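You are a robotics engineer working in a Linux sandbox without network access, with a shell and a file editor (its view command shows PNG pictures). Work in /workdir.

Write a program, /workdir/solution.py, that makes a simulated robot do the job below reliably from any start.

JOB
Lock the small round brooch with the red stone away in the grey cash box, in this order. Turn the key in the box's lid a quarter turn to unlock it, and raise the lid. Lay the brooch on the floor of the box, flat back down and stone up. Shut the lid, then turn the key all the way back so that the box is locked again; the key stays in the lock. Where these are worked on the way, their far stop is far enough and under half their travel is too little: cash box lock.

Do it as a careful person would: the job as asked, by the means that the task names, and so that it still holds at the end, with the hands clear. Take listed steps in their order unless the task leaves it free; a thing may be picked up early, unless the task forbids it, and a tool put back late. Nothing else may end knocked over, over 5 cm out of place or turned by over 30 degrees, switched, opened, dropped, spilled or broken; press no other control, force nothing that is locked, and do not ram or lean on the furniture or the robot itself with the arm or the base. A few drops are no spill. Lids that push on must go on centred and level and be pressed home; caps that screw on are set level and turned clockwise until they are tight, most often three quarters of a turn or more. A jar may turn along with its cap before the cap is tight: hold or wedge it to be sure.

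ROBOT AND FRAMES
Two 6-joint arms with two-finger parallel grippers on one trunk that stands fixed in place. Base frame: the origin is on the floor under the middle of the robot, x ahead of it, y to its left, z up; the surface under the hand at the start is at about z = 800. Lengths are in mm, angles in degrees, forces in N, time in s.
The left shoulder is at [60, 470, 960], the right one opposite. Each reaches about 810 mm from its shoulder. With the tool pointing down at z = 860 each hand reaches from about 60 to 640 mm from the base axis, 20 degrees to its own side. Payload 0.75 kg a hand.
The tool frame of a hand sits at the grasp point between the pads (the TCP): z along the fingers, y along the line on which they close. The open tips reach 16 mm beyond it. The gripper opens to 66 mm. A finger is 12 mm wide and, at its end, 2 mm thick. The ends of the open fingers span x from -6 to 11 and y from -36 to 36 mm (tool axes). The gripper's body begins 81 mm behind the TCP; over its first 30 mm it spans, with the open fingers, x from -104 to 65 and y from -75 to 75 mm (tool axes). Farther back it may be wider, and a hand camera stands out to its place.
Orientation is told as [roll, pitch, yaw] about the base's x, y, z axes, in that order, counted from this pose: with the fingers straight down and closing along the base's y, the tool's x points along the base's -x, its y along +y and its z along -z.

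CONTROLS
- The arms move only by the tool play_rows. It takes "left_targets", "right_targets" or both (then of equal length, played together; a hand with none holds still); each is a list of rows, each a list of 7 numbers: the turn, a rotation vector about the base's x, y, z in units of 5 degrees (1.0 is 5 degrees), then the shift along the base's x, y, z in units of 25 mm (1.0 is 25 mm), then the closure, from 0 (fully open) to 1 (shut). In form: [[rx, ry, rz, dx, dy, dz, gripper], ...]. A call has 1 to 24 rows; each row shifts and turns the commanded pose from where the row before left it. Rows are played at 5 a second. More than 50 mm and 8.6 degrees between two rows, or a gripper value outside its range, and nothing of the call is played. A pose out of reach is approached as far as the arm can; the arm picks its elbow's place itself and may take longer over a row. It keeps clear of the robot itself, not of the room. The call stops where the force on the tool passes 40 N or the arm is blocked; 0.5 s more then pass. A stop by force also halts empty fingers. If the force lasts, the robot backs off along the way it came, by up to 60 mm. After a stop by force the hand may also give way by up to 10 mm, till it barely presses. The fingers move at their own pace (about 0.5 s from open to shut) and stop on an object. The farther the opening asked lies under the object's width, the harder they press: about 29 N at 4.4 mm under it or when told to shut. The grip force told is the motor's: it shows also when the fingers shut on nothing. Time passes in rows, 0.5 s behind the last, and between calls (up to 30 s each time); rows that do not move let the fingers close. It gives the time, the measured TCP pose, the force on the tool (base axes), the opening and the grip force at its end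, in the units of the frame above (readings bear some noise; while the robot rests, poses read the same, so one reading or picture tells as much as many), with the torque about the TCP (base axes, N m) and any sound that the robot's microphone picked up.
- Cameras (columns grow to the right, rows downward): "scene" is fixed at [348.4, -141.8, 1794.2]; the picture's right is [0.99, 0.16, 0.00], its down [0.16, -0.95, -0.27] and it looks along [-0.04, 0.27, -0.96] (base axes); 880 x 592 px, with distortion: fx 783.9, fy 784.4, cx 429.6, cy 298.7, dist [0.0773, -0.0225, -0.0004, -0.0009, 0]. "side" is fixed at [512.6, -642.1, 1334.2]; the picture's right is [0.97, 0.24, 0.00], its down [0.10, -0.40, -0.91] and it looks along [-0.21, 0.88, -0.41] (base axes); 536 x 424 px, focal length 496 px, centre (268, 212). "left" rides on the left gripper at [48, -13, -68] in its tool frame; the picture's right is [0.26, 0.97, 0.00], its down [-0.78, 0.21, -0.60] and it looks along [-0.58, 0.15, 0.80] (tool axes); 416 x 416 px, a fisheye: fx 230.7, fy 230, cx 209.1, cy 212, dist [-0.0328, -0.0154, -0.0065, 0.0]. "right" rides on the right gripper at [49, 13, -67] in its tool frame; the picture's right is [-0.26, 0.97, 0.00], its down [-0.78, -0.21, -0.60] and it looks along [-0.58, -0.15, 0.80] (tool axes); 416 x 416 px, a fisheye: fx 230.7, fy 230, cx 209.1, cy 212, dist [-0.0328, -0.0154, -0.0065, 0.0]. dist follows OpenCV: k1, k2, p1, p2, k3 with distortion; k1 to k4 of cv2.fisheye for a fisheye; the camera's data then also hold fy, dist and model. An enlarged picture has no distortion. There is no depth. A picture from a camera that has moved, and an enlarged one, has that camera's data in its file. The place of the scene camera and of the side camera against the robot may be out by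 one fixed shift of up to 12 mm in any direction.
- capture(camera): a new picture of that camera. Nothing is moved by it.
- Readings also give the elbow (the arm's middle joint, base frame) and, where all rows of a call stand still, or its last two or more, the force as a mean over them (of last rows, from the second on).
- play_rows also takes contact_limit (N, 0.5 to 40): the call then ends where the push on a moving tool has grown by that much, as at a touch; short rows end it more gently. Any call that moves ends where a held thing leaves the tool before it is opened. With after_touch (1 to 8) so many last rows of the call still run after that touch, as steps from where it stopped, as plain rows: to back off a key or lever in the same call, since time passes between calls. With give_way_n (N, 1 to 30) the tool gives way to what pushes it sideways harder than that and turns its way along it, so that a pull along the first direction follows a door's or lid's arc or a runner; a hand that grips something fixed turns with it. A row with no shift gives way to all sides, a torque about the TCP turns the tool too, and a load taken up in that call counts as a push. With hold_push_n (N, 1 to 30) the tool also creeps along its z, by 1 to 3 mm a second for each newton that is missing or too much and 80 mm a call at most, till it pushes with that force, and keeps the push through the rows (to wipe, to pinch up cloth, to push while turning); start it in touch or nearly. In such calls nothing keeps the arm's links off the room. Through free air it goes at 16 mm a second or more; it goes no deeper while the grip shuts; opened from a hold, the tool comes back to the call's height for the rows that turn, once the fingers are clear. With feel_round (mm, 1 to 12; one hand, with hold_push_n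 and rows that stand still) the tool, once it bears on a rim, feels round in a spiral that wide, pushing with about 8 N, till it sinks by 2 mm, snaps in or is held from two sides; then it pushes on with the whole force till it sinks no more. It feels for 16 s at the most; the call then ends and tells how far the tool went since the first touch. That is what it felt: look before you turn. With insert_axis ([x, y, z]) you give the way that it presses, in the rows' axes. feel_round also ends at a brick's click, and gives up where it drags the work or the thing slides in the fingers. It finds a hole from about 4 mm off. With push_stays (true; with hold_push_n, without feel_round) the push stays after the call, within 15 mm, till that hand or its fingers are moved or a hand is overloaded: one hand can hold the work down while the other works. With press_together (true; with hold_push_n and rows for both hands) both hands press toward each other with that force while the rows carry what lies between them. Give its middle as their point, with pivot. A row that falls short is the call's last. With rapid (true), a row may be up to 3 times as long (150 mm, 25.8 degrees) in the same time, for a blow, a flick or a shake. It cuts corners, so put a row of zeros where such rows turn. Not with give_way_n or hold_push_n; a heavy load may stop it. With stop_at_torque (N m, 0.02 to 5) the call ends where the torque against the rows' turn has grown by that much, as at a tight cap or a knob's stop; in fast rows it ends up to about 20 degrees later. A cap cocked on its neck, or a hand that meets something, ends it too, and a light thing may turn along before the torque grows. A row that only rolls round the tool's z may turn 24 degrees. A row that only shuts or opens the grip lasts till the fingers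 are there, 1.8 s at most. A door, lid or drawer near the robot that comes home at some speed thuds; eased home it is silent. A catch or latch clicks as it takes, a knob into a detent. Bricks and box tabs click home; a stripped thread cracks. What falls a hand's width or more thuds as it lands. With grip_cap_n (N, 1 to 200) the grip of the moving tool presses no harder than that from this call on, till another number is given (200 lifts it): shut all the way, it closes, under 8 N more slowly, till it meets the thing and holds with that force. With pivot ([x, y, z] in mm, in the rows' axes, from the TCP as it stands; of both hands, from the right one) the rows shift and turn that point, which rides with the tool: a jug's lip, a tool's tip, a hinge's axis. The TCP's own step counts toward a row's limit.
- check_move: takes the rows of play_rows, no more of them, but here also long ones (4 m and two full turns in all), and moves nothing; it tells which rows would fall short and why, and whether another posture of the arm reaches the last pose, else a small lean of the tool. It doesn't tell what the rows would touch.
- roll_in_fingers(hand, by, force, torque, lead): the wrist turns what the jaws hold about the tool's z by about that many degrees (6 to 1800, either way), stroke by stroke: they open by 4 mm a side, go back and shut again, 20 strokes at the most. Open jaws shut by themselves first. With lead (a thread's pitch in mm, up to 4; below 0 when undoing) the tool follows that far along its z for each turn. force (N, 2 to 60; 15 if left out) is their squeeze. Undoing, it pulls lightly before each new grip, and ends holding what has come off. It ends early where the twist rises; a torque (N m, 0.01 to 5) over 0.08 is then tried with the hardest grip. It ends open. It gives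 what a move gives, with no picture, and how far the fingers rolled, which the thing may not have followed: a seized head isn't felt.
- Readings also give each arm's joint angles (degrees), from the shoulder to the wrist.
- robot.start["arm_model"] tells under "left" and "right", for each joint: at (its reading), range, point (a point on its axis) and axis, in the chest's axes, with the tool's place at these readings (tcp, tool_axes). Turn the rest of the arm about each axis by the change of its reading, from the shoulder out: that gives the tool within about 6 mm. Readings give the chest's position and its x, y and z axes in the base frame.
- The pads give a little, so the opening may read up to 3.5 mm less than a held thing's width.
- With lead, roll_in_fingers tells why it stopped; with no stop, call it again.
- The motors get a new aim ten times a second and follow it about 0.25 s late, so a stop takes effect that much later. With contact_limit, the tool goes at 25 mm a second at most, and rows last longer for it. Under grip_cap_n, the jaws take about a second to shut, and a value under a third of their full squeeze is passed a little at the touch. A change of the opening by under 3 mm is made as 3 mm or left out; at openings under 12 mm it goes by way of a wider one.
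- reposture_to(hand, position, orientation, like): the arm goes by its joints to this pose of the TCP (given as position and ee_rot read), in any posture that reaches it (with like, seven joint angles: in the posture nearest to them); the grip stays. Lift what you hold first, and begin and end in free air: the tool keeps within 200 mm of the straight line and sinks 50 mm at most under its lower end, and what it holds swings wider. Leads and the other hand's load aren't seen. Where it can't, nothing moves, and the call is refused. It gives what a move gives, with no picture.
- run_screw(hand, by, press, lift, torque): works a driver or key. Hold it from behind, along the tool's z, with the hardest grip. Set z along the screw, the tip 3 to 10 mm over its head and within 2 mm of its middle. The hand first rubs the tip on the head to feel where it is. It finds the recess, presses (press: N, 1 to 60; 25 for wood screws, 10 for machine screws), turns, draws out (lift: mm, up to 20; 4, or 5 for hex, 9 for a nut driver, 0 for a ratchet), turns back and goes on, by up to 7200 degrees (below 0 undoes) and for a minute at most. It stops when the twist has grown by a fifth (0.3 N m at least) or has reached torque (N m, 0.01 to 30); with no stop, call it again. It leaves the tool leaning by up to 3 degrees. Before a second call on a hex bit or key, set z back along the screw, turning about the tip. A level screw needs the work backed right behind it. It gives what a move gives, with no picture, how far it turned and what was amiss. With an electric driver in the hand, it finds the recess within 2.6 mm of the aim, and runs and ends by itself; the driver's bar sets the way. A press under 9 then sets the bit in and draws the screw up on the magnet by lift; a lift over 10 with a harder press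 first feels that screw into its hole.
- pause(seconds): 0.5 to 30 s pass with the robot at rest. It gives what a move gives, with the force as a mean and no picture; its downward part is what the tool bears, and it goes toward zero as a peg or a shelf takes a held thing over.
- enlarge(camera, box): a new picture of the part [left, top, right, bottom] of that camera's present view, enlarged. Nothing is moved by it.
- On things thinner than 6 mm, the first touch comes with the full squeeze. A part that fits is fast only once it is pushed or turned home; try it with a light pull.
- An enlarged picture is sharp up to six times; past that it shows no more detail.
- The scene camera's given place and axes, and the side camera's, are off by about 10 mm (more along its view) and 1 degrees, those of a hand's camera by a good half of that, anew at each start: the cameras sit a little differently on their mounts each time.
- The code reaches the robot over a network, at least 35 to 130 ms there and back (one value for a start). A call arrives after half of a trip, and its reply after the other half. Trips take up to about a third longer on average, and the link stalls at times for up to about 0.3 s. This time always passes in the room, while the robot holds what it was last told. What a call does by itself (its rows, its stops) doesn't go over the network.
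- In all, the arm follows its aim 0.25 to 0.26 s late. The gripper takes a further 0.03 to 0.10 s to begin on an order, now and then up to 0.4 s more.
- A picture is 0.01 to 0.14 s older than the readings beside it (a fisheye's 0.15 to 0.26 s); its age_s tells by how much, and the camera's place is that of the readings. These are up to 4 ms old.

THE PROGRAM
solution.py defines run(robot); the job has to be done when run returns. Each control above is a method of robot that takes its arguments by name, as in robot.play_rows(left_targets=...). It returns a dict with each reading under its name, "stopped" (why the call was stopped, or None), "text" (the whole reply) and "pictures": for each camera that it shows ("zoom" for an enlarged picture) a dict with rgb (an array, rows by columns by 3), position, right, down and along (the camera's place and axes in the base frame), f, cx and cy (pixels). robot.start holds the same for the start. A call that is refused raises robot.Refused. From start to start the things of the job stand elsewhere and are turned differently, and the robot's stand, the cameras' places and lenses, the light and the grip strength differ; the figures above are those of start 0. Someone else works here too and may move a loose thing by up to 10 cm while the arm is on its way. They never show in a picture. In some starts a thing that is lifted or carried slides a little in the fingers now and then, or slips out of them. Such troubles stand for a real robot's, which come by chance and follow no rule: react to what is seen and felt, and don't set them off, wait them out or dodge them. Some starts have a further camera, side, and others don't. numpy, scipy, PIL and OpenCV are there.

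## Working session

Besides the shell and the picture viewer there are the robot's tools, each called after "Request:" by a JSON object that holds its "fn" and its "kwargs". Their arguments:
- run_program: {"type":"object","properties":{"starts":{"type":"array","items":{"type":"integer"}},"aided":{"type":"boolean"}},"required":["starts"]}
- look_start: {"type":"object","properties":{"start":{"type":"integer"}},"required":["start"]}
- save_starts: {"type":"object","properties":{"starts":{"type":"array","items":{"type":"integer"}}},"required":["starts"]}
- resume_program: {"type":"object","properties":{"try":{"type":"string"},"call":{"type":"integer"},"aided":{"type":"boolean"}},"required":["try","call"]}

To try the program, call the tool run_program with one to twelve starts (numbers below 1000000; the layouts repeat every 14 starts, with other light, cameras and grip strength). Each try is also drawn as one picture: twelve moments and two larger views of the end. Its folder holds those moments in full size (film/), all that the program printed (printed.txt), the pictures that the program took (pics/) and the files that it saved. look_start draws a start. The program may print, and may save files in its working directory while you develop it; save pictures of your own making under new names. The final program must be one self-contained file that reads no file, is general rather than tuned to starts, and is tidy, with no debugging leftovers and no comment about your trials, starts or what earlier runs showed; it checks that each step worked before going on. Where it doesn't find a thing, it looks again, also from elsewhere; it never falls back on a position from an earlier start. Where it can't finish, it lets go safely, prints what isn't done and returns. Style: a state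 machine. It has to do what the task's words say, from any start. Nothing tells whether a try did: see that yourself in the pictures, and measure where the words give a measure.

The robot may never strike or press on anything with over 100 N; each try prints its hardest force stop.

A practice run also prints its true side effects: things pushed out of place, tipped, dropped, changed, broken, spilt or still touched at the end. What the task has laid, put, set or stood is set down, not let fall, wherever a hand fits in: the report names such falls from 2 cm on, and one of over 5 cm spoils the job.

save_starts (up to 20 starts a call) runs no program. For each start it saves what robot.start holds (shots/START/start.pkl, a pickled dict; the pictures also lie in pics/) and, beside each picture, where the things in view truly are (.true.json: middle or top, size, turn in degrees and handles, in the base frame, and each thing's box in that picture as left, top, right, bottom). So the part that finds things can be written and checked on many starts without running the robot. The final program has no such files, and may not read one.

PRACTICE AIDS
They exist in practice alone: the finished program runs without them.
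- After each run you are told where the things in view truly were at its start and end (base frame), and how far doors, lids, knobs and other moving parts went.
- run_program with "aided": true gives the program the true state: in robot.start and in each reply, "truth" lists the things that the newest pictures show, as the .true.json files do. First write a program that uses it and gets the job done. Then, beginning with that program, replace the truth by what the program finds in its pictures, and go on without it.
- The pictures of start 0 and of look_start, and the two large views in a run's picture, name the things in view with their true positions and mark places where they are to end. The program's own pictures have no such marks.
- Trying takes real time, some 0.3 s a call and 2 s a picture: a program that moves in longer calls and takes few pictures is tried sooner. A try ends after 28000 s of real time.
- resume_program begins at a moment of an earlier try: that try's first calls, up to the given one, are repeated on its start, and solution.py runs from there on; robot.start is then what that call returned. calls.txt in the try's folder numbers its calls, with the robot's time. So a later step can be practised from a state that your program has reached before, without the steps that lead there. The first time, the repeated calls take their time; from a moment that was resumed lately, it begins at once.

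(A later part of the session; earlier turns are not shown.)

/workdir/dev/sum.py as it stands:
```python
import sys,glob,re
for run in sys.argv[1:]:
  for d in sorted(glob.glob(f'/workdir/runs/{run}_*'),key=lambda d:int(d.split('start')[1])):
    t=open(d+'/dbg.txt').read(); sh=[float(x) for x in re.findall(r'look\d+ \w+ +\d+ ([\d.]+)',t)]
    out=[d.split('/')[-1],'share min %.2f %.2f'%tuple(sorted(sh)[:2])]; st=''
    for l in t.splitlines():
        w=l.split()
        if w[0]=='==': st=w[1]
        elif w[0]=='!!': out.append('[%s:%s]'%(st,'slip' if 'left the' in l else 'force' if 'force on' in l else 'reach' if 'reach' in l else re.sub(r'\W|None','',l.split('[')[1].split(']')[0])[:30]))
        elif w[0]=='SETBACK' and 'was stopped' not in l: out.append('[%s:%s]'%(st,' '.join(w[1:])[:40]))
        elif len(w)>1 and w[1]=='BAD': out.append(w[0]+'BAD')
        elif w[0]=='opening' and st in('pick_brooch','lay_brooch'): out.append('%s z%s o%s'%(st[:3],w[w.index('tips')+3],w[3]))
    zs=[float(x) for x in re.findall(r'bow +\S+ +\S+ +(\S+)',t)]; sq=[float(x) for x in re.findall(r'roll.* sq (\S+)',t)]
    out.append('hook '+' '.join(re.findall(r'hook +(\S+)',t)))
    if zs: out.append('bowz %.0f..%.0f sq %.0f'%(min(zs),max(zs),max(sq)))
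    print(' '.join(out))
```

Request:
{"fn": "run_program", "kwargs": {"starts": [0,1,2,3,4,5,6,10,11], "aided": true}}

```text
start 0: the program ran to its end; ended at 379 s after 237 calls; force stops 0; side effects: cash key was pushed out of place; brooch was dropped, not set down; brooch was let fall 6 cm into its place; picture: runs/032_start0/film.png
truly, at the start (base frame, mm): cash box lock middle [445.0, 53.0, 877.0], turned to -0.0 degrees (shut 0.0, open 90.0); cash box lid middle [498.0, 53.0, 878.0], turned to -0.0 degrees (shut 0.0, open 100.0); brooch middle [339.0, 138.0, 806.0], turned 132.0 degrees; cash box key middle [445.0, 53.0, 901.0], turned 90.0 degrees; moisture meter switch middle [400.0, 326.0, 833.0], slid to 0.0 (shut 0.0, open 22.0); moisture meter middle [419.0, 285.0, 812.0], turned -70.0 degrees; stuffed envelope middle [400.0, -217.0, 812.0], turned -90.0 degrees; stuffed envelope middle [400.0, -217.0, 804.0], turned -90.0 degrees; cash box middle [500.0, 53.0, 830.0], turned -90.0 degrees
truly, at the end (base frame, mm): cash box lock middle [628.0, 53.0, 998.0], turned to 90.0 degrees (shut 0.0, open 90.0); cash box lid middle [619.0, 53.0, 946.0], turned to 100.0 degrees (shut 0.0, open 100.0); brooch middle [356.0, 91.0, 806.0], turned 83.0 degrees; cash box top [500.0, 54.0, 804.0], turned -90.0 degrees; moisture meter switch middle [400.0, 326.0, 833.0], slid to 0.0 (shut 0.0, open 22.0); moisture meter middle [419.0, 285.0, 812.0], turned -70.0 degrees; stuffed envelope middle [400.0, -217.0, 812.0], turned -90.0 degrees; stuffed envelope middle [400.0, -217.0, 804.0], turned -90.0 degrees; stored box middle [680.0, 433.0, 950.0], turned 90.0 degrees; stored box middle [680.0, 433.0, 850.0], turned -90.0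 degrees
truly, parts that move: cash box lock turns from 0 (shut) to 90 (open) degrees: -0 at the start, -0 to 90 on the way, 90 at the end; cash box lid turns from 0 (shut) to 100 (open) degrees: -0 at the start, -0 to 100 on the way, 100 at the end; moisture meter switch slides from 0 (shut) to 22 (open) mm: 0 at the start, 0 to 0 on the way, 0 at the end
lay_brooch: injected drop
pick_brooch: the brooch is not in sight, stone up
seek_brooch: the brooch is not in sight, stone up
seek_brooch: the brooch is not in sight, stone up
seek_brooch: the brooch is not in sight, stone up
seek_brooch: the brooch is not in sight, stone up
seek_brooch: the brooch is not in sight, stone up
seek_brooch: the brooch is not in sight, stone up
seek_brooch: the brooch is not in sight, stone up
seek_brooch: the brooch is not in sight, stone up
seek_brooch: the brooch is not in sight, stone up
seek_brooch: the brooch is not in sight, stone up
seek_brooch: the brooch is not in sight, stone up
Not done: lay the brooch in, shut the lid, lock the box

start 1: the program ran to its end; ended at 270 s after 170 calls; force stops 0; side effects: none; picture: runs/032_start1/film.png
truly, at the start (base frame, mm): cash box lock middle [495.0, -124.0, 877.0], turned to -0.0 degrees (shut 0.0, open 90.0); cash box lid middle [548.0, -124.0, 878.0], turned to -0.0 degrees (shut 0.0, open 100.0); brooch middle [413.0, -96.0, 806.0], turned 53.0 degrees; cash box key middle [495.0, -124.0, 901.0], turned 90.0 degrees; moisture meter switch middle [450.0, 149.0, 833.0], slid to 0.0 (shut 0.0, open 22.0); moisture meter middle [469.0, 108.0, 812.0], turned -70.0 degrees; cash box middle [550.0, -124.0, 830.0], turned -90.0 degrees; stuffed envelope middle [450.0, -394.0, 812.0], turned -90.0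 degrees; stuffed envelope middle [450.0, -394.0, 804.0], turned -90.0 degrees
truly, at the end (base frame, mm): cash box lock middle [480.0, -125.0, 877.0], turned to -0.0 degrees (shut 0.0, open 90.0); cash box lid middle [534.0, -125.0, 878.0], turned to -0.0 degrees (shut 0.0, open 100.0); brooch middle [535.0, -147.0, 810.0], turned -171.0 degrees; stuffed envelope middle [450.0, -394.0, 812.0], turned -90.0 degrees; stuffed envelope middle [450.0, -394.0, 804.0], turned -90.0 degrees; cash box key middle [480.0, -125.0, 901.0], turned 89.0 degrees; moisture meter switch middle [450.0, 149.0, 833.0], slid to 0.0 (shut 0.0, open 22.0); moisture meter middle [469.0, 108.0, 812.0], turned -70.0 degrees; cash box middle [535.0, -125.0, 830.0], turned -91.0 degrees; stored box middle [730.0, 256.0, 950.0], turned 90.0 degrees
truly, parts that move: cash box lock turns from 0 (shut) to 90 (open) degrees: -0 at the start, -0 to 90 on the way, -0 at the end; cash box lid turns from 0 (shut) to 100 (open) degrees: -0 at the start, -0 to 100 on the way, -0 at the end; moisture meter switch slides from 0 (shut) to 22 (open) mm: 0 at the start, 0 to 0 on the way, 0 at the end
lay_brooch: injected drop
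pick_brooch: the brooch is not between the fingers
lay_brooch: stopped in row 4 (right hand): the held thing left the tool; the commanded pose is now the measured one
The brooch is locked away in the cash box.

start 2: the program ran to its end; ended at 233 s after 130 calls; force stops 0; side effects: none; picture: runs/032_start2/film.png
truly, at the start (base frame, mm): cash box lock middle [495.0, 72.0, 877.0], turned to -0.0 degrees (shut 0.0, open 90.0); cash box lid middle [548.0, 72.0, 878.0], turned to -0.0 degrees (shut 0.0, open 100.0); brooch middle [388.0, 10.0, 806.0], turned -134.0 degrees; cash box key middle [495.0, 72.0, 901.0], turned 90.0 degrees; stuffed envelope middle [450.0, -198.0, 812.0], turned -90.0 degrees; stuffed envelope middle [450.0, -198.0, 804.0], turned -90.0 degrees; moisture meter switch middle [450.0, 345.0, 833.0], slid to 0.0 (shut 0.0, open 22.0); moisture meter middle [469.0, 304.0, 812.0], turned -70.0 degrees; cash box middle [550.0, 72.0, 830.0], turned -90.0 degrees
truly, at the end (base frame, mm): cash box lock middle [495.0, 73.0, 877.0], turned to -0.0 degrees (shut 0.0, open 90.0); cash box lid middle [548.0, 72.0, 878.0], turned to -0.0 degrees (shut 0.0, open 100.0); brooch middle [551.0, 95.0, 810.0], turned -177.0 degrees; moisture meter switch middle [450.0, 345.0, 833.0], slid to 0.0 (shut 0.0, open 22.0); moisture meter middle [469.0, 304.0, 812.0], turned -70.0 degrees; stuffed envelope middle [450.0, -198.0, 812.0], turned -90.0 degrees; stuffed envelope middle [450.0, -198.0, 804.0], turned -90.0 degrees; cash box key middle [495.0, 73.0, 901.0], turned 90.0 degrees; stored box middle [730.0, 452.0, 950.0], turned 90.0 degrees; stored box middle [730.0, 452.0, 850.0], turned -90.0 degrees
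truly, parts that move: cash box lock turns from 0 (shut) to 90 (open) degrees: -0 at the start, -0 to 90 on the way, -0 at the end; cash box lid turns from 0 (shut) to 100 (open) degrees: -0 at the start, -0 to 100 on the way, -0 at the end; moisture meter switch slides from 0 (shut) to 22 (open) mm: 0 at the start, 0 to 0 on the way, 0 at the end
raise_lid: injected
The brooch is locked away in the cash box.

start 3: the program ran to its end; ended at 210 s after 129 calls; force stops 0; side effects: none; picture: runs/032_start3/film.png
truly, at the start (base frame, mm): cash box lock middle [445.0, -38.0, 877.0], turned to -0.0 degrees (shut 0.0, open 90.0); cash box lid middle [498.0, -38.0, 878.0], turned to -0.0 degrees (shut 0.0, open 100.0); brooch middle [300.0, -54.0, 806.0], turned 72.0 degrees; cash box key middle [445.0, -38.0, 901.0], turned 90.0 degrees; moisture meter switch middle [400.0, 235.0, 833.0], slid to 0.0 (shut 0.0, open 22.0); stuffed envelope middle [400.0, -308.0, 812.0], turned -90.0 degrees; moisture meter middle [419.0, 194.0, 812.0], turned -70.0 degrees; stuffed envelope middle [400.0, -308.0, 804.0], turned -90.0 degrees; cash box middle [500.0, -38.0, 830.0], turned -90.0 degrees
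truly, at the end (base frame, mm): cash box lock middle [446.0, -38.0, 877.0], turned to -0.0 degrees (shut 0.0, open 90.0); cash box lid middle [499.0, -38.0, 878.0], turned to -0.0 degrees (shut 0.0, open 100.0); brooch middle [499.0, -63.0, 810.0], turned 142.0 degrees; stuffed envelope middle [400.0, -308.0, 812.0], turned -90.0 degrees; stuffed envelope middle [400.0, -308.0, 804.0], turned -90.0 degrees; moisture meter switch middle [400.0, 235.0, 833.0], slid to 0.0 (shut 0.0, open 22.0); moisture meter middle [419.0, 194.0, 812.0], turned -70.0 degrees; stored box middle [680.0, 342.0, 950.0], turned 90.0 degrees; stored box middle [680.0, 342.0, 850.0], turned -90.0 degrees; cash box key middle [446.0, -38.0, 901.0], turned 90.0 degrees; duster middle [697.0, -398.0, 801.0], its own corners [[792.0, -485.0, 801.0], [785.0, -308.0, 801.0], [608.0, -313.0, 801.0], [614.0, -490.0, 801.0]], 100% lying open
truly, parts that move: cash box lock turns from 0 (shut) to 90 (open) degrees: -0 at the start, -0 to 90 on the way, -0 at the end; cash box lid turns from 0 (shut) to 100 (open) degrees: -0 at the start, -0 to 100 on the way, -0 at the end; moisture meter switch slides from 0 (shut) to 22 (open) mm: 0 at the start, 0 to 0 on the way, 0 at the end
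lay_brooch: injected
The brooch is locked away in the cash box.

start 4: the program ran to its end; ended at 190 s after 118 calls; force stops 0; side effects: none; picture: runs/032_start4/film.png
truly, at the start (base frame, mm): cash box lock middle [445.0, -140.0, 877.0], turned to 0.0 degrees (shut 0.0, open 90.0); cash box lid middle [498.0, -140.0, 878.0], turned to -0.0 degrees (shut 0.0, open 100.0); brooch middle [337.0, -248.0, 806.0], turned -143.0 degrees; cash box key middle [445.0, -140.0, 901.0], turned 90.0 degrees; stuffed envelope middle [400.0, -410.0, 812.0], turned -90.0 degrees; stuffed envelope middle [400.0, -410.0, 804.0], turned -90.0 degrees; stored box middle [680.0, 240.0, 950.0], turned 90.0 degrees; cash box middle [500.0, -140.0, 830.0], turned -90.0 degrees
truly, at the end (base frame, mm): cash box lock middle [445.0, -140.0, 877.0], turned to -0.0 degrees (shut 0.0, open 90.0); cash box lid middle [498.0, -140.0, 878.0], turned to -0.0 degrees (shut 0.0, open 100.0); brooch middle [500.0, -162.0, 810.0], turned -98.0 degrees; stuffed envelope middle [400.0, -410.0, 812.0], turned -90.0 degrees; stuffed envelope middle [400.0, -410.0, 804.0], turned -90.0 degrees; cash box key middle [445.0, -140.0, 901.0], turned 90.0 degrees; moisture meter switch middle [400.0, 133.0, 833.0], slid to 0.0 (shut 0.0, open 22.0); stored box middle [680.0, 240.0, 950.0], turned 90.0 degrees; cash box middle [500.0, -140.0, 830.0], turned -90.0 degrees; moisture meter middle [419.0, 92.0, 812.0], turned -70.0 degrees; stored box middle [680.0, 240.0, 850.0], turned -90.0 degrees; duster middle [697.0, -448.0, 801.0], its own corners [[792.0, -535.0, 801.0], [785.0, -358.0, 801.0], [608.0, -363.0, 801.0], [614.0, -540.0, 801.0]], 100% lying open
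truly, parts that move: cash box lock turns from 0 (shut) to 90 (open) degrees: 0 at the start, 0 to 90 on the way, -0 at the end; cash box lid turns from 0 (shut) to 100 (open) degrees: -0 at the start, -0 to 100 on the way, -0 at the end; moisture meter switch slides from 0 (shut) to 22 (open) mm: 0 at the start, 0 to 0 on the way, 0 at the end
The brooch is locked away in the cash box.

start 5: the program ran to its end; ended at 188 s after 121 calls; force stops 0; side effects: none; picture: runs/032_start5/film.png
truly, at the start (base frame, mm): cash box lock middle [445.0, -67.0, 877.0], turned to -0.0 degrees (shut 0.0, open 90.0); cash box lid middle [498.0, -67.0, 878.0], turned to -0.0 degrees (shut 0.0, open 100.0); brooch middle [330.0, -143.0, 806.0], turned 155.0 degrees; cash box key middle [445.0, -67.0, 901.0], turned 90.0 degrees; stuffed envelope middle [400.0, -337.0, 812.0], turned -90.0 degrees; stored box middle [680.0, 313.0, 950.0], turned 90.0 degrees; stuffed envelope middle [400.0, -337.0, 804.0], turned -90.0 degrees; moisture meter switch middle [400.0, 206.0, 833.0], slid to 0.0 (shut 0.0, open 22.0); cash box middle [500.0, -67.0, 830.0], turned -90.0 degrees; stored box middle [680.0, 313.0, 850.0], turned -90.0 degrees; moisture meter middle [419.0, 165.0, 812.0], turned -70.0 degrees
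truly, at the end (base frame, mm): cash box lock middle [445.0, -67.0, 877.0], turned to -0.0 degrees (shut 0.0, open 90.0); cash box lid middle [498.0, -67.0, 878.0], turned to -0.0 degrees (shut 0.0, open 100.0); brooch middle [501.0, -89.0, 810.0], turned 163.0 degrees; stuffed envelope middle [400.0, -337.0, 812.0], turned -90.0 degrees; stuffed envelope middle [400.0, -337.0, 804.0], turned -90.0 degrees; moisture meter switch middle [400.0, 206.0, 833.0], slid to 0.0 (shut 0.0, open 22.0); cash box key middle [445.0, -67.0, 901.0], turned 90.0 degrees; moisture meter middle [419.0, 165.0, 812.0], turned -70.0 degrees; cash box middle [500.0, -67.0, 830.0], turned -90.0 degrees
truly, parts that move: cash box lock turns from 0 (shut) to 90 (open) degrees: -0 at the start, -0 to 90 on the way, -0 at the end; cash box lid turns from 0 (shut) to 100 (open) degrees: -0 at the start, -0 to 100 on the way, -0 at the end; moisture meter switch slides from 0 (shut) to 22 (open) mm: 0 at the start, 0 to 0 on the way, 0 at the end
locate: the cash box is not in sight
The brooch is locked away in the cash box.

start 6: the program ran to its end; ended at 204 s after 134 calls; force stops 0; side effects: none; picture: runs/032_start6/film.png
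truly, at the start (base frame, mm): cash box lock middle [445.0, 105.0, 877.0], turned to -0.0 degrees (shut 0.0, open 90.0); cash box lid middle [498.0, 105.0, 878.0], turned to -0.0 degrees (shut 0.0, open 100.0); brooch middle [362.0, 140.0, 806.0], turned -38.0 degrees; cash box key middle [445.0, 105.0, 901.0], turned 90.0 degrees; moisture meter switch middle [400.0, 378.0, 833.0], slid to 0.0 (shut 0.0, open 22.0); moisture meter middle [419.0, 337.0, 812.0], turned -70.0 degrees; cash box middle [500.0, 105.0, 830.0], turned -90.0 degrees
truly, at the end (base frame, mm): cash box lock middle [445.0, 106.0, 877.0], turned to -0.0 degrees (shut 0.0, open 90.0); cash box lid middle [498.0, 106.0, 878.0], turned to -0.0 degrees (shut 0.0, open 100.0); brooch middle [498.0, 127.0, 810.0], turned -85.0 degrees; moisture meter switch middle [400.0, 378.0, 833.0], slid to 0.0 (shut 0.0, open 22.0); moisture meter middle [419.0, 337.0, 812.0], turned -70.0 degrees; cash box key middle [445.0, 106.0, 901.0], turned 90.0 degrees; stuffed envelope middle [400.0, -165.0, 812.0], turned -90.0 degrees; stuffed envelope middle [400.0, -165.0, 804.0], turned -90.0 degrees; stored box middle [680.0, 485.0, 950.0], turned 90.0 degrees; stored box middle [680.0, 485.0, 850.0], turned -90.0 degrees; cash box middle [500.0, 106.0, 830.0], turned -90.0 degrees
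truly, parts that move: cash box lock turns from 0 (shut) to 90 (open) degrees: -0 at the start, -0 to 90 on the way, -0 at the end; cash box lid turns from 0 (shut) to 100 (open) degrees: -0 at the start, -0 to 100 on the way, -0 at the end; moisture meter switch slides from 0 (shut) to 22 (open) mm: 0 at the start, 0 to 0 on the way, 0 at the end
lay_brooch: injected
The brooch is locked away in the cash box.

start 10: the program ran to its end; ended at 214 s after 124 calls; force stops 0; side effects: none; picture: runs/032_start10/film.png
truly, at the start (base frame, mm): cash box lock middle [491.0, 20.0, 877.0], turned to 0.0 degrees (shut 0.0, open 90.0); cash box lid middle [544.0, 20.0, 878.0], turned to -0.0 degrees (shut 0.0, open 100.0); brooch middle [331.0, -62.0, 806.0], turned 84.0 degrees; cash box key middle [491.0, 20.0, 901.0], turned 90.0 degrees; moisture meter switch middle [446.0, 293.0, 833.0], slid to 0.0 (shut 0.0, open 22.0); stuffed envelope middle [446.0, -250.0, 812.0], turned -90.0 degrees; stuffed envelope middle [446.0, -250.0, 804.0], turned -90.0 degrees; moisture meter middle [465.0, 252.0, 812.0], turned -70.0 degrees; cash box middle [546.0, 20.0, 830.0], turned -90.0 degrees
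truly, at the end (base frame, mm): cash box lock middle [493.0, 19.0, 877.0], turned to -0.0 degrees (shut 0.0, open 90.0); cash box lid middle [546.0, 19.0, 878.0], turned to -0.0 degrees (shut 0.0, open 100.0); brooch middle [549.0, -2.0, 810.0], turned 130.0 degrees; moisture meter switch middle [446.0, 293.0, 833.0], slid to 0.0 (shut 0.0, open 22.0); moisture meter middle [465.0, 252.0, 812.0], turned -70.0 degrees; stuffed envelope middle [446.0, -250.0, 812.0], turned -90.0 degrees; stuffed envelope middle [446.0, -250.0, 804.0], turned -90.0 degrees; stored box middle [726.0, 400.0, 950.0], turned 90.0 degrees; cash box key middle [493.0, 19.0, 901.0], turned 90.0 degrees; stored box middle [726.0, 400.0, 850.0], turned -90.0 degrees; duster middle [697.0, -398.0, 801.0], its own corners [[792.0, -485.0, 801.0], [785.0, -308.0, 801.0], [608.0, -313.0, 801.0], [615.0, -490.0, 801.0]], 100% lying open
truly, parts that move: cash box lock turns from 0 (shut) to 90 (open) degrees: 0 at the start, 0 to 90 on the way, -0 at the end; cash box lid turns from 0 (shut) to 100 (open) degrees: -0 at the start, -0 to 100 on the way, -0 at the end; moisture meter switch slides from 0 (shut) to 22 (open) mm: 0 at the start, 0 to 0 on the way, 0 at the end
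shut_lid: stopped in row 3 (left hand): the held thing left the tool; the commanded pose is now the measured one
The brooch is locked away in the cash box.

start 11: the program ran to its end; ended at 178 s after 114 calls; force stops 0; side effects: none; picture: runs/032_start11/film.png
truly, at the start (base frame, mm): cash box lock middle [477.0, -30.0, 877.0], turned to 0.0 degrees (shut 0.0, open 90.0); cash box lid middle [530.0, -30.0, 878.0], turned to -0.0 degrees (shut 0.0, open 100.0); brooch middle [322.0, -35.0, 806.0], turned -95.0 degrees; cash box key middle [477.0, -30.0, 901.0], turned 90.0 degrees; stuffed envelope middle [432.0, -300.0, 812.0], turned -90.0 degrees; moisture meter switch middle [432.0, 243.0, 833.0], slid to 0.0 (shut 0.0, open 22.0); stuffed envelope middle [432.0, -300.0, 804.0], turned -90.0 degrees; moisture meter middle [451.0, 202.0, 812.0], turned -70.0 degrees; cash box middle [532.0, -30.0, 830.0], turned -90.0 degrees
truly, at the end (base frame, mm): cash box lock middle [478.0, -30.0, 877.0], turned to -0.0 degrees (shut 0.0, open 90.0); cash box lid middle [531.0, -30.0, 878.0], turned to -0.0 degrees (shut 0.0, open 100.0); brooch middle [535.0, -49.0, 810.0], turned -51.0 degrees; stuffed envelope middle [432.0, -300.0, 812.0], turned -90.0 degrees; stuffed envelope middle [432.0, -300.0, 804.0], turned -90.0 degrees; moisture meter switch middle [432.0, 243.0, 833.0], slid to 0.0 (shut 0.0, open 22.0); moisture meter middle [451.0, 202.0, 812.0], turned -70.0 degrees; stored box middle [712.0, 350.0, 950.0], turned 90.0 degrees; cash box key middle [478.0, -30.0, 901.0], turned 90.0 degrees; stored box middle [712.0, 350.0, 850.0], turned -90.0 degrees; duster middle [697.0, -448.0, 801.0], its own corners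 [[792.0, -535.0, 801.0], [785.0, -358.0, 801.0], [608.0, -363.0, 801.0], [614.0, -540.0, 801.0]], 100% lying open
truly, parts that move: cash box lock turns from 0 (shut) to 90 (open) degrees: 0 at the start, 0 to 90 on the way, -0 at the end; cash box lid turns from 0 (shut) to 100 (open) degrees: -0 at the start, -0 to 100 on the way, -0 at the end; moisture meter switch slides from 0 (shut) to 22 (open) mm: 0 at the start, 0 to 0 on the way, 0 at the end
shut_lid: injected
The brooch is locked away in the cash box.
```

```bash
cd /workdir; python3 dev/sum.py 032 | cut -c1-420; head -75 runs/032_start0/dbg.txt | cut -c1-170
```

```text
032_start0 share min 0.69 0.72 pic z3.2 o41.8 pic z83.6 o49.7 pic z83.5 o0.0 [pick_brooch:the brooch is not in sight, stone up] [seek_brooch:the brooch is not in sight, stone up] [seek_brooch:the brooch is not in sight, stone up] [seek_brooch:the brooch is not in sight, stone up] [seek_brooch:the brooch is not in sight, stone up] [seek_brooch:the brooch is not in sight, stone up] [seek_brooch:the brooch is not in sig
032_start1 share min 0.80 0.84 pic z4.6 o41.7 pic z83.4 o49.6 pic z83.3 o0.0 pic z17.1 o0.0 [pick_brooch:the brooch is not between the fingers] pic z13.0 o40.5 [lay_brooch:slip] pic z8.4 o43.4 lay z10.1 o56.2 hook -86.1 -65.9 -64.3 -89.4 bowz 9..11 sq 5
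032_start2 share min 0.80 0.80 pic z4.0 o42.9 lay z10.1 o55.9 hook -85.2 -63.4 -86.5 -66.6 -61.0 -89.0 bowz 4..10 sq 5
032_start3 share min 0.70 0.82 pic z3.3 o41.4 [lay_brooch:injected] pic z8.9 o43.3 lay z7.6 o56.2 hook -85.1 -64.5 -62.5 -87.5 bowz 4..7 sq 4
032_start4 share min 0.79 0.84 pic z6.0 o43.2 lay z9.5 o56.2 hook -84.7 -63.1 -62.4 -87.2 bowz 9..11 sq 4
032_start5 share min 0.76 0.82 [locate:the cash box is not in sight] pic z5.4 o41.8 lay z8.3 o55.7 hook -85.6 -65.1 -63.8 -89.0 bowz 6..10 sq 5
032_start6 share min 0.83 0.83 [unlock:slip] pic z4.6 o43.5 pic z5.1 o43.5 lay z8.9 o56.0 hook -84.4 -65.1 -61.0 -85.8 bowz 7..9 sq 4
032_start10 share min 0.81 0.81 pic z4.8 o41.5 lay z10.5 o55.2 [shut_lid:slip] [recover:thud] hook -87.6 -65.8 -56.5 bowz 7..12 sq 5
032_start11 share min 0.77 0.83 pic z3.3 o41.5 lay z9.1 o56.1 [shut_lid:injected] hook -87.4 -66.3 -63.4 bowz 4..11 sq 4
case 53 drop_rim
== locate 
  find_box 489.2  50.6 800.0   0.0   0.0  -0.1
== survey 1.5
  look001 ok  253 0.93 at -82.8  26.0 193.5 innov  -8.1   3.5   0.2 lid -0.0  | -0.0 -0.0 [500.0, 53.0] -90.0
  read_key 0.2
== unlock 8.3
  look002 ok  157 0.92 at -58.1   3.8 148.7 innov   0.8  -0.8   0.2 lid -0.0  | -0.0 -0.0 [500.0, 53.0] -90.0
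  look003 ok  128 0.88 at -53.4  -1.5 116.6 innov   0.1  -0.5  -0.3 lid 0.0  | -0.0 -0.0 [500.0, 53.0] -90.0
  opening 15.0 -> 15.0 sq 0.1 tips -55.6  -3.5 100.7 lean 3 q 48 45 49 0 82 138
  opening 7.0 -> 6.0 sq 0.0 tips -55.4  -3.5 101.5 lean 3 q 48 44 49 0 82 138
  opening 6.9 -> 6.0 sq 0.1 tips -55.3  -3.6 101.8 lean 3 q 48 44 49 0 82 138
  roll 24 bow   0.8   0.6  11.2 open 6.7 sq 2.4 | 11.7 -0.0 [500.0, 53.0] -90.0
  roll 24 bow   0.7   0.2  11.4 open 6.6 sq 1.9 | 36.4 -0.0 [500.0, 53.0] -90.0
  roll 24 bow   0.6   0.1  11.5 open 6.5 sq 2.2 | 62.2 -0.0 [500.0, 53.0] -90.0
  roll 24 bow   0.6   0.2  11.5 open 6.6 sq 1.7 | 86.1 -0.0 [500.0, 53.0] -90.0
  roll 2 bow   0.2   0.1  11.6 open 6.5 sq 2.0 | 89.3 -0.0 [500.0, 53.0] -90.0
  roll 2 bow   0.1   0.2  11.7 open 6.7 sq 2.5 | 90.0 -0.0 [500.0, 53.0] -90.0
  roll 2 bow  -0.1   0.2  11.7 open 7.1 sq 3.5 | 90.0 -0.0 [500.0, 53.0] -90.0
  opening 50.0 -> 49.4 sq 0.0 tips -58.4   0.3 100.9 lean 3 q 48 45 49 1 82 32
  look004 ok  225 0.85 at -58.2   3.3 141.3 innov   0.3  -0.3  -0.7 lid 0.0  | 90.0 -0.0 [500.0, 53.0] -90.0
  read_key 89.9
== raise_lid 32.5
  look005 ok  291 0.95 at -134.5  16.8 119.7 innov  -1.6  -1.1   1.8 lid -0.0  | 90.0 -0.0 [500.0, 53.0] -90.0
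  look006 ok  244 0.90 at -113.2  19.0  80.6 innov  -1.3  -0.1  -0.5 lid -0.0  | 90.0 -0.0 [500.0, 53.0] -90.0
  look007 ok  269 0.90 at -45.9  18.2 184.3 innov   1.6  -0.0  -1.8 lid 35.0 hook -85.7  21.9  60.2 | 90.0 35.1 [500.0, 53.0] -90.0
  look008 ok  227 0.89 at -25.0  18.3 175.4 innov  -1.0   0.3   1.1 lid 39.0 hook -65.2  21.8  53.8 | 90.0 38.8 [500.0, 53.0] -90.0
  opening 60.0 -> 60.5 sq 0.1 tips 138.6 100.2 192.7 lean 68 q 17 33 77 79 39 -97
  look009 ok  152 0.92 at 103.5 161.5 226.9 innov   1.2   0.8  -0.4 lid 100.2  | 90.0 100.0 [500.0, 54.0] -90.0
== seek_brooch 71.4
  look010 ok  260 0.85 at -160.2  18.1 176.0 innov  -1.0  -1.7   1.7 lid 100.0  | 90.0 100.0 [500.0, 54.0] -90.0
  brooch [-162.3   84.1    0. ] true -161.0  84.0   6.0
  plan (np.float64(-15.0), 12) clutter 0
== pick_brooch 73.9
  look011 ok  231 0.89 at -161.7  82.7  42.4 innov  -1.3  -0.6  -1.7 lid 100.0  | 90.0 100.0 [500.0, 54.0] -90.0
  brooch [-161.6   84.     0. ] true -161.0  84.0   6.0
  plan (np.float64(-15.0), 12) clutter 0
  opening 0.0 -> 41.8 sq 18.1 tips -161.7  84.9   3.2 lean 12 q 54 23 109 -12 38 48
  INJECT drop_rim
  opening 50.0 -> 49.7 sq 0.0 tips -85.5  36.1  83.6 lean 21 q 48 23 92 -1 42 4
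  opening 0.0 -> 0.0 sq 0.0 tips -85.8  35.9  83.5 lean 21 q 48 23 92 -1 42 3
== recover 91.4
  opening 50.0 -> 50.0 sq 0.0 tips -85.1  36.1  83.8 lean 21 q 48 23 92 -1 42 4
== survey 94.5
  look012 ok  276 0.83 at -75.0  23.7 190.1 innov   1.8   2.0   3.2 lid 100.0  | 90.0 100.0 [500.0, 54.0] -90.0
== seek_brooch 97.2
  look013 ok  242 0.81 at -161.7  20.9 174.5 innov  -0.7  -1.1   0.1 lid 100.0  | 90.0 100.0 [500.0, 54.0] -90.0
  brooch [-45.7  43.1   4. ] true -84.0  34.0  66.0
  plan (np.float64(-0.0), 12) clutter 203
== pick_brooch 101.5
  look014 ok  116 0.69 at -43.6  43.2  46.7 innov   0.9   0.7   0.4 lid 100.0  | 90.0 100.0 [500.0, 54.0] -90.0
  brooch [-25.5  47.3   4. ] true -84.0  34.0  66.0
  plan (np.float64(-0.0), 12) clutter 170
  look015 ok  62 0.76 at -25.0  47.7  44.5 innov  -0.3   0.8  -3.5 lid 100.0  | 90.0 100.0 [500.0, 54.0] -90.0
  brooch [-72.5  28.9   4. ] true -84.0  34.0  66.0
  plan (np.float64(-60.0), 12) clutter 52
  look016 ok  124 0.72 at -72.8  26.4  47.8 innov  -1.3  -0.7   2.3 lid 100.0  | 90.0 100.0 [500.0, 54.0] -90.0
  brooch [-53.1 -31.    4. ] true -84.0  34.0  66.0
  plan (np.float64(-0.0), 12) clutter 155
  look017 ok  210 0.91 at -51.3 -31.1  41.2 innov   1.8  -1.5  -1.2 lid 100.0  | 90.0 100.0 [500.0, 54.0] -90.0
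  brooch None true -144.0  37.0   6.0
  look018 ok  193 0.90 at -52.2 -30.0  98.9 innov   0.3  -0.0   0.2 lid 100.0  | 90.0 100.0 [500.0, 54.0] -90.0
  brooch None true -144.0  37.0   6.0
  SETBACK the brooch is not in sight, stone up
== recover 127.2
== survey 128.4
  look019 ok  184 0.91 at -78.8  21.8 198.8 innov  -2.6  -0.0   2.8 lid 100.0  | 90.0 100.0 [500.0, 54.0] -90.0
== seek_brooch 131.4
  look020 ok  255 0.84 at -158.3  19.0 175.2 innov   1.9  -0.3  -0.0 lid 100.0  | 90.0 100.0 [500.0, 54.0] -90.0
  brooch None true -144.0  37.0   6.0
  look021 ok  211 0.87 at -10.8  45.6 173.7 innov  -0.2  -0.9  -0.0 lid 100.0  | 90.0 100.0 [500.0, 54.0] -90.0
  brooch None true -144.0  37.0   6.0
  look022 ok  267 0.87 at -129.2 170.1 178.2 innov   0.9   0.8   0.4 lid 100.0  | 90.0 100.0 [500.0, 54.0] -90.0
  brooch None true -144.0  37.0   6.0
  look023 ok  189 0.88 at -147.6 -41.6 175.5 innov   1.3  -1.0   2.0 lid 100.0  | 90.0 100.0 [500.0, 54.0] -90.0
```

View /workdir/runs/032_start0/film.png

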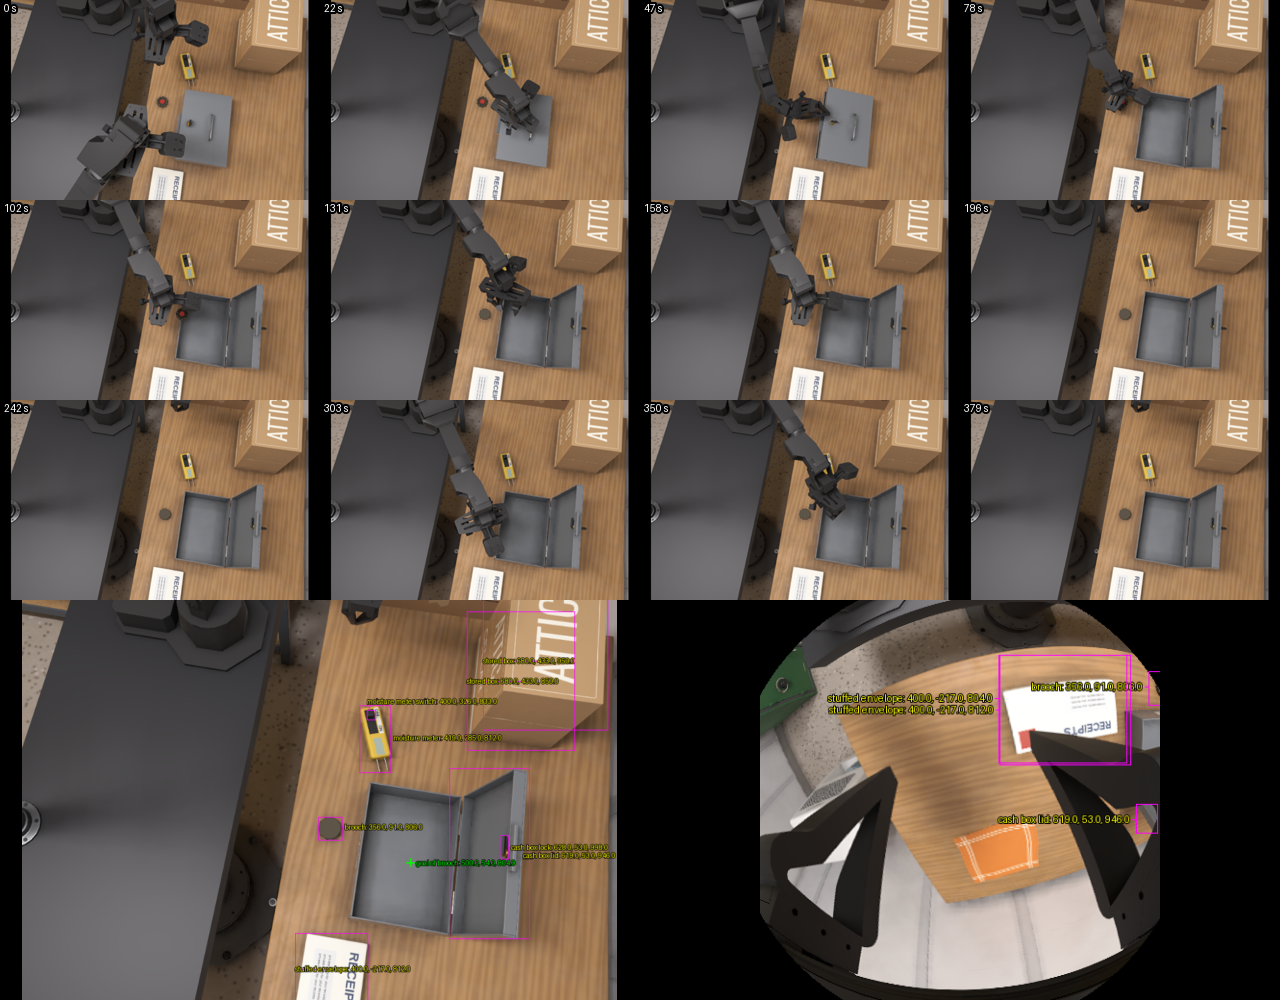

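```bash
cd /workdir; sed -n '/== lay_brooch/,/== lock/p' runs/032_start10/dbg.txt | cut -c1-200; grep -E "shut_l|recove" runs/032_start10/trace.txt; echo; sed -n '/INJECT/,/== shut_lid/p' runs/032_start1/dbg.txt | cut -c1-170
```

```text
== lay_brooch 107.5
  look014 ok  101 0.87 at  -1.9 -25.1  96.9 innov   1.1   0.3   2.3 lid 100.0  | 90.0 100.0 [546.0, 21.0] -90.0
  opening 56.0 -> 55.2 sq 0.0 tips  -0.6 -18.9  10.5 lean 30 q 41 58 47 13 46 -20
  look015 ok  106 0.85 at  -2.9 -25.1  93.8 innov  -0.2   1.0   0.3 lid 100.0  | 90.0 100.0 [547.0, 21.0] -90.0
  brooch [  1.2 -21.3   4. ] true   2.0 -21.0  10.0
  plan (np.float64(-45.0), 22) clutter 0
== change_hands 124.2
== survey 85.8
  look016 ok  166 0.88 at -78.8  13.9 188.1 innov  -4.1  -5.0  -2.8 lid 100.0  | 90.0 100.0 [547.0, 21.0] -90.0
== shut_lid 133.5
  look017 ok  181 0.94 at 108.8 163.9 232.4 innov   8.5   5.7   5.2 lid 100.0  | 90.0 100.0 [547.0, 21.0] -90.0
  opening 42.0 -> 42.1 sq 0.0 tips 139.7 100.3 193.8 lean 68 q 19 48 50 64 42 -78
  look018 ok  213 0.88 at -27.5  23.2 154.2 innov   3.4  -0.9   1.0 lid 35.0 hook -56.5  27.9  45.2 | 90.0 34.5 [547.0, 20.0] -90.0
  !! 156.9 ['stopped in row 3 (left hand): the held thing left the tool; the commanded p', 'None'] F  -6.7   8.6  -2.5
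== recover 156.9
  !! 168.0 ['None', 'thud'] F   2.5  -5.1  -2.3
== survey 171.6
  look019 ok  283 0.99 at -72.8  18.7 205.3 innov   1.2  -0.1   1.7 lid -0.0  | 90.0 -0.0 [547.0, 20.0] -90.0
  read_key 89.7
== lock 176.3
140.9 shut_l n29 lead  -0.2  -0.1  -1.1   0.8   0.3 q3 64 tips 107.8 145.1 221.3 F -19 4 -0
143.4 shut_l n8 lead   0.1  -0.3  -1.2  -0.3  -0.1 q3 50 tips 139.3  98.7 196.6 F -23 9 -1
144.7 shut_l n2 lead   0.1  -0.4  -0.8   0.1  -0.1 q3 50 tips 140.3  99.1 197.0 F -22 8 0
154.9 shut_l n44 lead   0.0   0.1  -1.2  -0.3   0.6 q3 31 tips -23.2  24.5 139.5 F -18 22 0
156.9 shut_l n8 lead   0.0   0.0   0.0   0.0   0.0 q3 32 tips -15.4  20.0 158.2 F -7 9 -2
167.0 recove n44 lead   0.2   1.6  -1.2   0.6   0.8 q3 88 tips -80.5  16.8  90.0 F 0 1 4
168.0 recove n2 lead   0.2   0.4  -1.1   1.4   0.4 q3 90 tips -96.5  20.3  80.8 F 2 -5 -2
169.2 recove n3 lead   0.3  -1.0  -0.1   0.6   0.5 q3 91 tips -114.1  17.3 125.1 F 8 -15 -8
171.6 recove n9 lead  -0.6  -2.0   0.8   1.2  -1.6 q3 77 tips -128.7  22.5 168.1 F -0 -1 -7

  INJECT drop_near_wall
  opening 50.0 -> 49.6 sq 0.0 tips -54.5 -35.6  83.4 lean 21 q 33 27 85 6 48 -15
  opening 0.0 -> 0.0 sq 22.7 tips -54.1 -36.1  83.3 lean 21 q 33 27 85 6 48 -15
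== recover 99.7
  opening 50.0 -> 49.9 sq 0.0 tips -54.6 -35.5  83.3 lean 21 q 33 27 85 7 48 -15
== survey 103.0
  look013 ok  321 0.94 at -77.4 -18.8 189.0 innov   3.1   1.0   1.2 lid 100.0  | 90.0 100.0 [550.0, -124.0] -90.0
== seek_brooch 105.4
  look014 ok  268 0.86 at -161.5 -19.8 175.1 innov  -0.7   0.7   0.5 lid 100.0  | 90.0 100.0 [550.0, -124.0] -90.0
  brooch None true -55.0 -39.0  10.0
  look015 ok  240 0.90 at  -9.3 -48.2 171.3 innov  -0.2   0.0  -1.3 lid 100.0  | 90.0 100.0 [550.0, -124.0] -90.0
  brooch [-55.1 -38.6   4. ] true -55.0 -39.0  10.0
  plan (np.float64(15.0), 18) clutter 329
== pick_brooch 110.5
  look016 ok  190 0.91 at -53.5 -35.6  52.4 innov   0.7  -0.1   0.4 lid 100.0  | 90.0 100.0 [550.0, -124.0] -90.0
  brooch None true -55.0 -39.0  10.0
  look017 ok  240 0.85 at -54.1 -38.7 103.2 innov   0.7   0.2   0.7 lid 100.0  | 90.0 100.0 [550.0, -125.0] -90.0
  brooch [-49.7 -39.2   4. ] true -56.0 -39.0  10.0
  plan (np.float64(0.0), 12) clutter 297
  opening 0.0 -> 0.0 sq 0.2 tips -48.8 -39.8  17.1 lean 19 q 36 33 89 -7 39 27
  SETBACK the brooch is not between the fingers
== recover 129.9
  opening 50.0 -> 50.2 sq 0.0 tips -48.8 -39.5  17.0 lean 19 q 36 34 89 -7 39 27
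== survey 133.5
  look018 ok  230 0.84 at -71.5 -17.8 192.0 innov   9.6  -1.6  -1.0 lid 100.0  | 90.0 100.0 [536.0, -125.0] -90.0
== seek_brooch 135.9
  look019 ok  262 0.85 at -157.6 -16.9 167.9 innov   3.3   0.7   0.6 lid 100.0  | 90.0 100.0 [536.0, -125.0] -90.0
  brooch None true -61.0 -48.0  10.0
  look020 ok  242 0.91 at -12.4 -43.8 173.4 innov  -0.1   0.5  -1.4 lid 100.0  | 90.0 100.0 [536.0, -125.0] -90.0
  brooch [-61.1 -47.5   4. ] true -61.0 -48.0  10.0
  plan (np.float64(0.0), 12) clutter 405
== pick_brooch 142.2
  look021 ok  185 0.86 at -60.4 -45.6  52.0 innov  -0.3   0.6   2.8 lid 100.0  | 90.0 100.0 [536.0, -125.0] -90.0
  brooch None true -61.0 -48.0  10.0
  look022 ok  213 0.88 at -59.4 -47.6  97.6 innov   2.2  -2.1  -2.8 lid 100.0  | 90.0 100.0 [536.0, -125.0] -90.0
  brooch [-53.9 -49.    4. ] true -61.0 -48.0  10.0
  plan (np.float64(15.0), 18) clutter 360
  opening 0.0 -> 40.5 sq 17.9 tips -51.8 -50.2  13.0 lean 13 q 37 35 86 -9 49 43
== lay_brooch 161.9
  look023 ok  127 0.84 at   0.3 -20.2  95.9 innov   0.7   0.8  -0.5 lid 100.0  | 90.0 100.0 [535.0, -126.0] -91.0
  !! 168.8 ['stopped in row 4 (right hand): the held thing left the tool; the commanded ', 'None'] F   0.4   1.4  -0.4
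== recover 168.8
  opening 50.0 -> 49.6 sq 0.1 tips   0.7 -21.5   7.5 lean 12 q 32 46 65 8 58 -29
== survey 171.7
  look024 ok  341 0.89 at -76.9 -18.0 202.6 innov  -3.4  -1.9  -0.3 lid 100.0  | 90.0 100.0 [535.0, -126.0] -91.0
== seek_brooch 174.2
  look025 ok  281 0.89 at -157.8 -19.2 177.7 innov   2.0   1.4   0.5 lid 100.0  | 90.0 100.0 [535.0, -126.0] -91.0
  brooch [-14.6 -48.8   4. ] true -15.2 -48.3  10.0
  plan (np.float64(0.0), 12) clutter 0
== pick_brooch 176.9
  look026 ok  101 0.90 at -10.4 -49.5  45.1 innov   2.3  -0.6  -0.0 lid 100.0  | 90.0 100.0 [535.0, -126.0] -91.0
  brooch [-13.2 -50.    4. ] true -15.2 -48.3  10.0
  plan (np.float64(-15.0), 12) clutter 0
  opening 0.0 -> 43.4 sq 16.4 tips -12.9 -49.9   8.4 lean 12 q 35 41 74 -8 55 40
== lay_brooch 188.6
  look027 ok  137 0.87 at   1.1 -22.0 101.9 innov   0.0  -0.3   1.6 lid 100.0  | 90.0 100.0 [535.0, -126.0] -91.0
  opening 56.0 -> 56.2 sq 0.1 tips   1.2 -21.4  10.1 lean 12 q 32 46 64 8 59 -29
  look028 ok  138 0.86 at   2.3 -20.1 101.2 innov   0.1   0.1  -0.0 lid 100.0  | 90.0 100.0 [535.0, -126.0] -91.0
  brooch [  2.7 -22.    4. ] true   0.4 -22.0  10.0
  plan (np.float64(60.0), 12) clutter 0
== shut_lid 202.7
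```

```bash
cd /workdir; for d in runs/026_* runs/032_* runs/028_* runs/027_*; do [ -f $d/trace.txt ] && echo $d L$(( ${d##*start} % 14 )) $(grep -E "raise_|shut_l" $d/trace.txt | awk '{for(i=1;i<=NF;i++) if($i=="q3") q=$(i+1); if($3 ~ /^n([2-9][0-9]|8|7)$/) printf "%s:%s ", $3, q}') " | " $(grep -o "lid [0-9.]* hook *[-0-9.]*" $d/dbg.txt | awk '{printf "%s/%s ",$2,$4}'); done; cat dev/off.py; cat dev/t16.py | head -40
```

```text
runs/026_start42 L0 n37:70 n8:64 n44:76 n7:87 n7:76 n44:64 n8:71 n37:102 n7:105  |  35.6/-86.7 38.7/-66.5 39.6/-62.9 35.2/-85.8
runs/026_start43 L1 n37:79 n8:70 n44:61 n7:71 n7:60 n44:69 n8:78 n37:113 n7:117  |  34.2/-87.4 38.5/-67.3 39.9/-61.7 36.1/-90.5
runs/026_start44 L2 n37:65 n8:56 n44:57 n7:70 n7:58 n44:55 n8:66 n37:102 n7:105  |  36.0/-87.1 39.0/-65.5 40.4/-62.2 35.7/-92.7
runs/026_start46 L4 n37:93 n8:87 n44:83 n8:83 n44:87 n8:94 n37:123 n7:126  |  36.3/-85.4 39.5/-65.7 40.5/-60.4 35.0/-89.2
runs/026_start47 L5 n37:75 n8:68 n44:75 n7:85 n7:75 n44:67 n8:74 n37:105 n7:108  |  35.7/-85.6 39.0/-65.6 40.2/-63.5 36.4/-87.4
runs/026_start48 L6 n37:84 n8:79 n44:82 n7:90 n7:81 n44:80 n8:86 n37:115 n7:118  |  36.2/-86.2 39.2/-65.4 39.2/-64.6 36.8/-89.6
runs/026_start49 L7 n37:94 n8:88 n44:83 n7:90 n8:82 n44:87 n8:94 n37:123 n7:126  |  34.4/-87.8 38.6/-66.3 40.2/-61.7 35.3/-87.9
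runs/026_start52 L10 n37:45 n8:30 n44:50 n7:66 n7:50 n44:32 n8:49 n37:89 n7:93  |  35.3/-87.8 37.9/-61.9 39.7/-63.7 34.3/-84.6
runs/032_start0 L0 n37:73 n8:65 n44:77 n7:88  |  35.0/-85.7 39.0/-65.2
runs/032_start1 L1 n37:78 n8:70 n44:60 n7:68 n44:75 n8:82 n37:114 n7:118  |  35.5/-86.1 39.3/-65.9 39.1/-64.3 35.0/-89.4
runs/032_start10 L10 n37:47 n8:33 n44:51 n29:64 n8:50 n44:31 n8:32  |  35.2/-87.6 38.9/-65.8 35.0/-56.5
runs/032_start11 L11 n37:59 n8:48 n44:64 n7:62 n44:47  |  35.6/-87.4 39.0/-66.3 40.3/-63.4
runs/032_start2 L2 n37:65 n8:55 n22:71 n20:105 n37:65 n8:57 n44:56 n7:57 n44:56 n8:67 n37:102 n7:106  |  34.8/-85.2 39.3/-63.4 35.6/-86.5 38.6/-66.6 40.4/-61.0 35.4/-89.0
runs/032_start3 L3 n37:66 n8:58 n44:74 n7:85 n8:74 n44:59 n8:67 n37:98 n7:101  |  36.0/-85.1 39.5/-64.5 39.2/-62.5 35.0/-87.5
runs/032_start4 L4 n37:93 n8:87 n44:83 n7:91 n8:83 n44:87 n8:93 n37:122 n7:125  |  35.1/-84.7 39.1/-63.1 39.5/-62.4 37.1/-87.2
runs/032_start5 L5 n37:75 n8:68 n44:76 n7:86 n7:74 n44:67 n8:75 n37:105 n7:108  |  35.4/-85.6 38.5/-65.1 39.5/-63.8 35.4/-89.0
runs/032_start6 L6 n20:117 n37:85 n8:79 n44:82 n7:91 n7:82 n44:80 n8:85 n37:114 n7:117  |  35.0/-84.4 38.9/-65.1 39.3/-61.0 36.9/-85.8
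runs/028_start44 L2  | 
runs/028_start49 L7  | 
runs/027_start44 L2  | 
import glob, pickle, sys, time
for f in sorted(glob.glob('/workdir/src/[0-4]*.py')): exec(open(f).read())
np.set_printoptions(precision=1, suppress=True, linewidth=200)
def f2(v): return ' '.join('%5.2f' % x for x in v)
def f1(v): return ' '.join('%5.1f' % x for x in v)
def thing(r, name):
    for t in r.get('truth') or []:
        if t['name'] == name and 'centre' in t: return t
def load(run): return pickle.load(open(f'/workdir/runs/{run}/log.pkl','rb'))
def pic(r): return Picture(list(r['pictures'].values())[0])
def tile(ims, cols, out='/workdir/dev/m.png'):
    ims=list(ims)
    while len(ims)%cols: ims.append(np.zeros_like(ims[0]))
    cv2.imwrite(out, np.vstack([np.hstack(ims[i:i+cols]) for i in range(0,len(ims),cols)])[...,::-1])
def big(P,k=2,gamma=1):
    return cv2.resize((255*(P.rgb/255)**gamma).astype(np.uint8),None,fx=k,fy=k,interpolation=cv2.INTER_CUBIC)
def dots(im,px,col,k=2,r=1):
    for p in np.reshape(px,(-1,2)):
        if np.isfinite(p).all(): cv2.circle(im,(int(((p[0]+.5)*k-.5)*16),int(((p[1]+.5)*k-.5)*16)),int(r*16),col,-1,cv2.LINE_AA,4)
def show(P,S,M,mask=None,k=1.25,gamma=.8):
    im=big(P,k,gamma)
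    if mask is not None:
        c,_=cv2.findContours(cv2.resize(mask,im.shape[1::-1]).astype(np.uint8),1,2); cv2.drawContours(im,c,-1,(0,0,255))
    px=P.project(apply(inverse(S.pose@M),S.outline.pieces(S.lid,S.key)[:,0]))
    dots(im,px[S.fit.found],(0,255,0),k,.8); dots(im,px[S.fit.seen&~S.fit.found],(255,0,0),k,.8)
    return im
exec(open('/workdir/dev/off.py').read())
import json
class R: pass
for s in range(14):
    st=pickle.load(open(f'shots/{s}/start.pkl','rb')); c=[t for f in glob.glob(f'shots/{s}/pics/*.true.json') for t in json.load(open(f))['things'] if t['name']=='cash box'][0]['centre']
    R.start=st; o=[]
    for side in ('left','right'):
        arm=Arm(R,side); P=Picture(st['pictures'][side]); B=find_box(P,0,finger_mask(P,inverse(arm.read)@P.frame,arm.opening))
        o+=[side,(arm.read[:3,3]-c).round(),None if B is None else difference(B,pose(c))[[0,1,5]]]
    print(s,*o)
```

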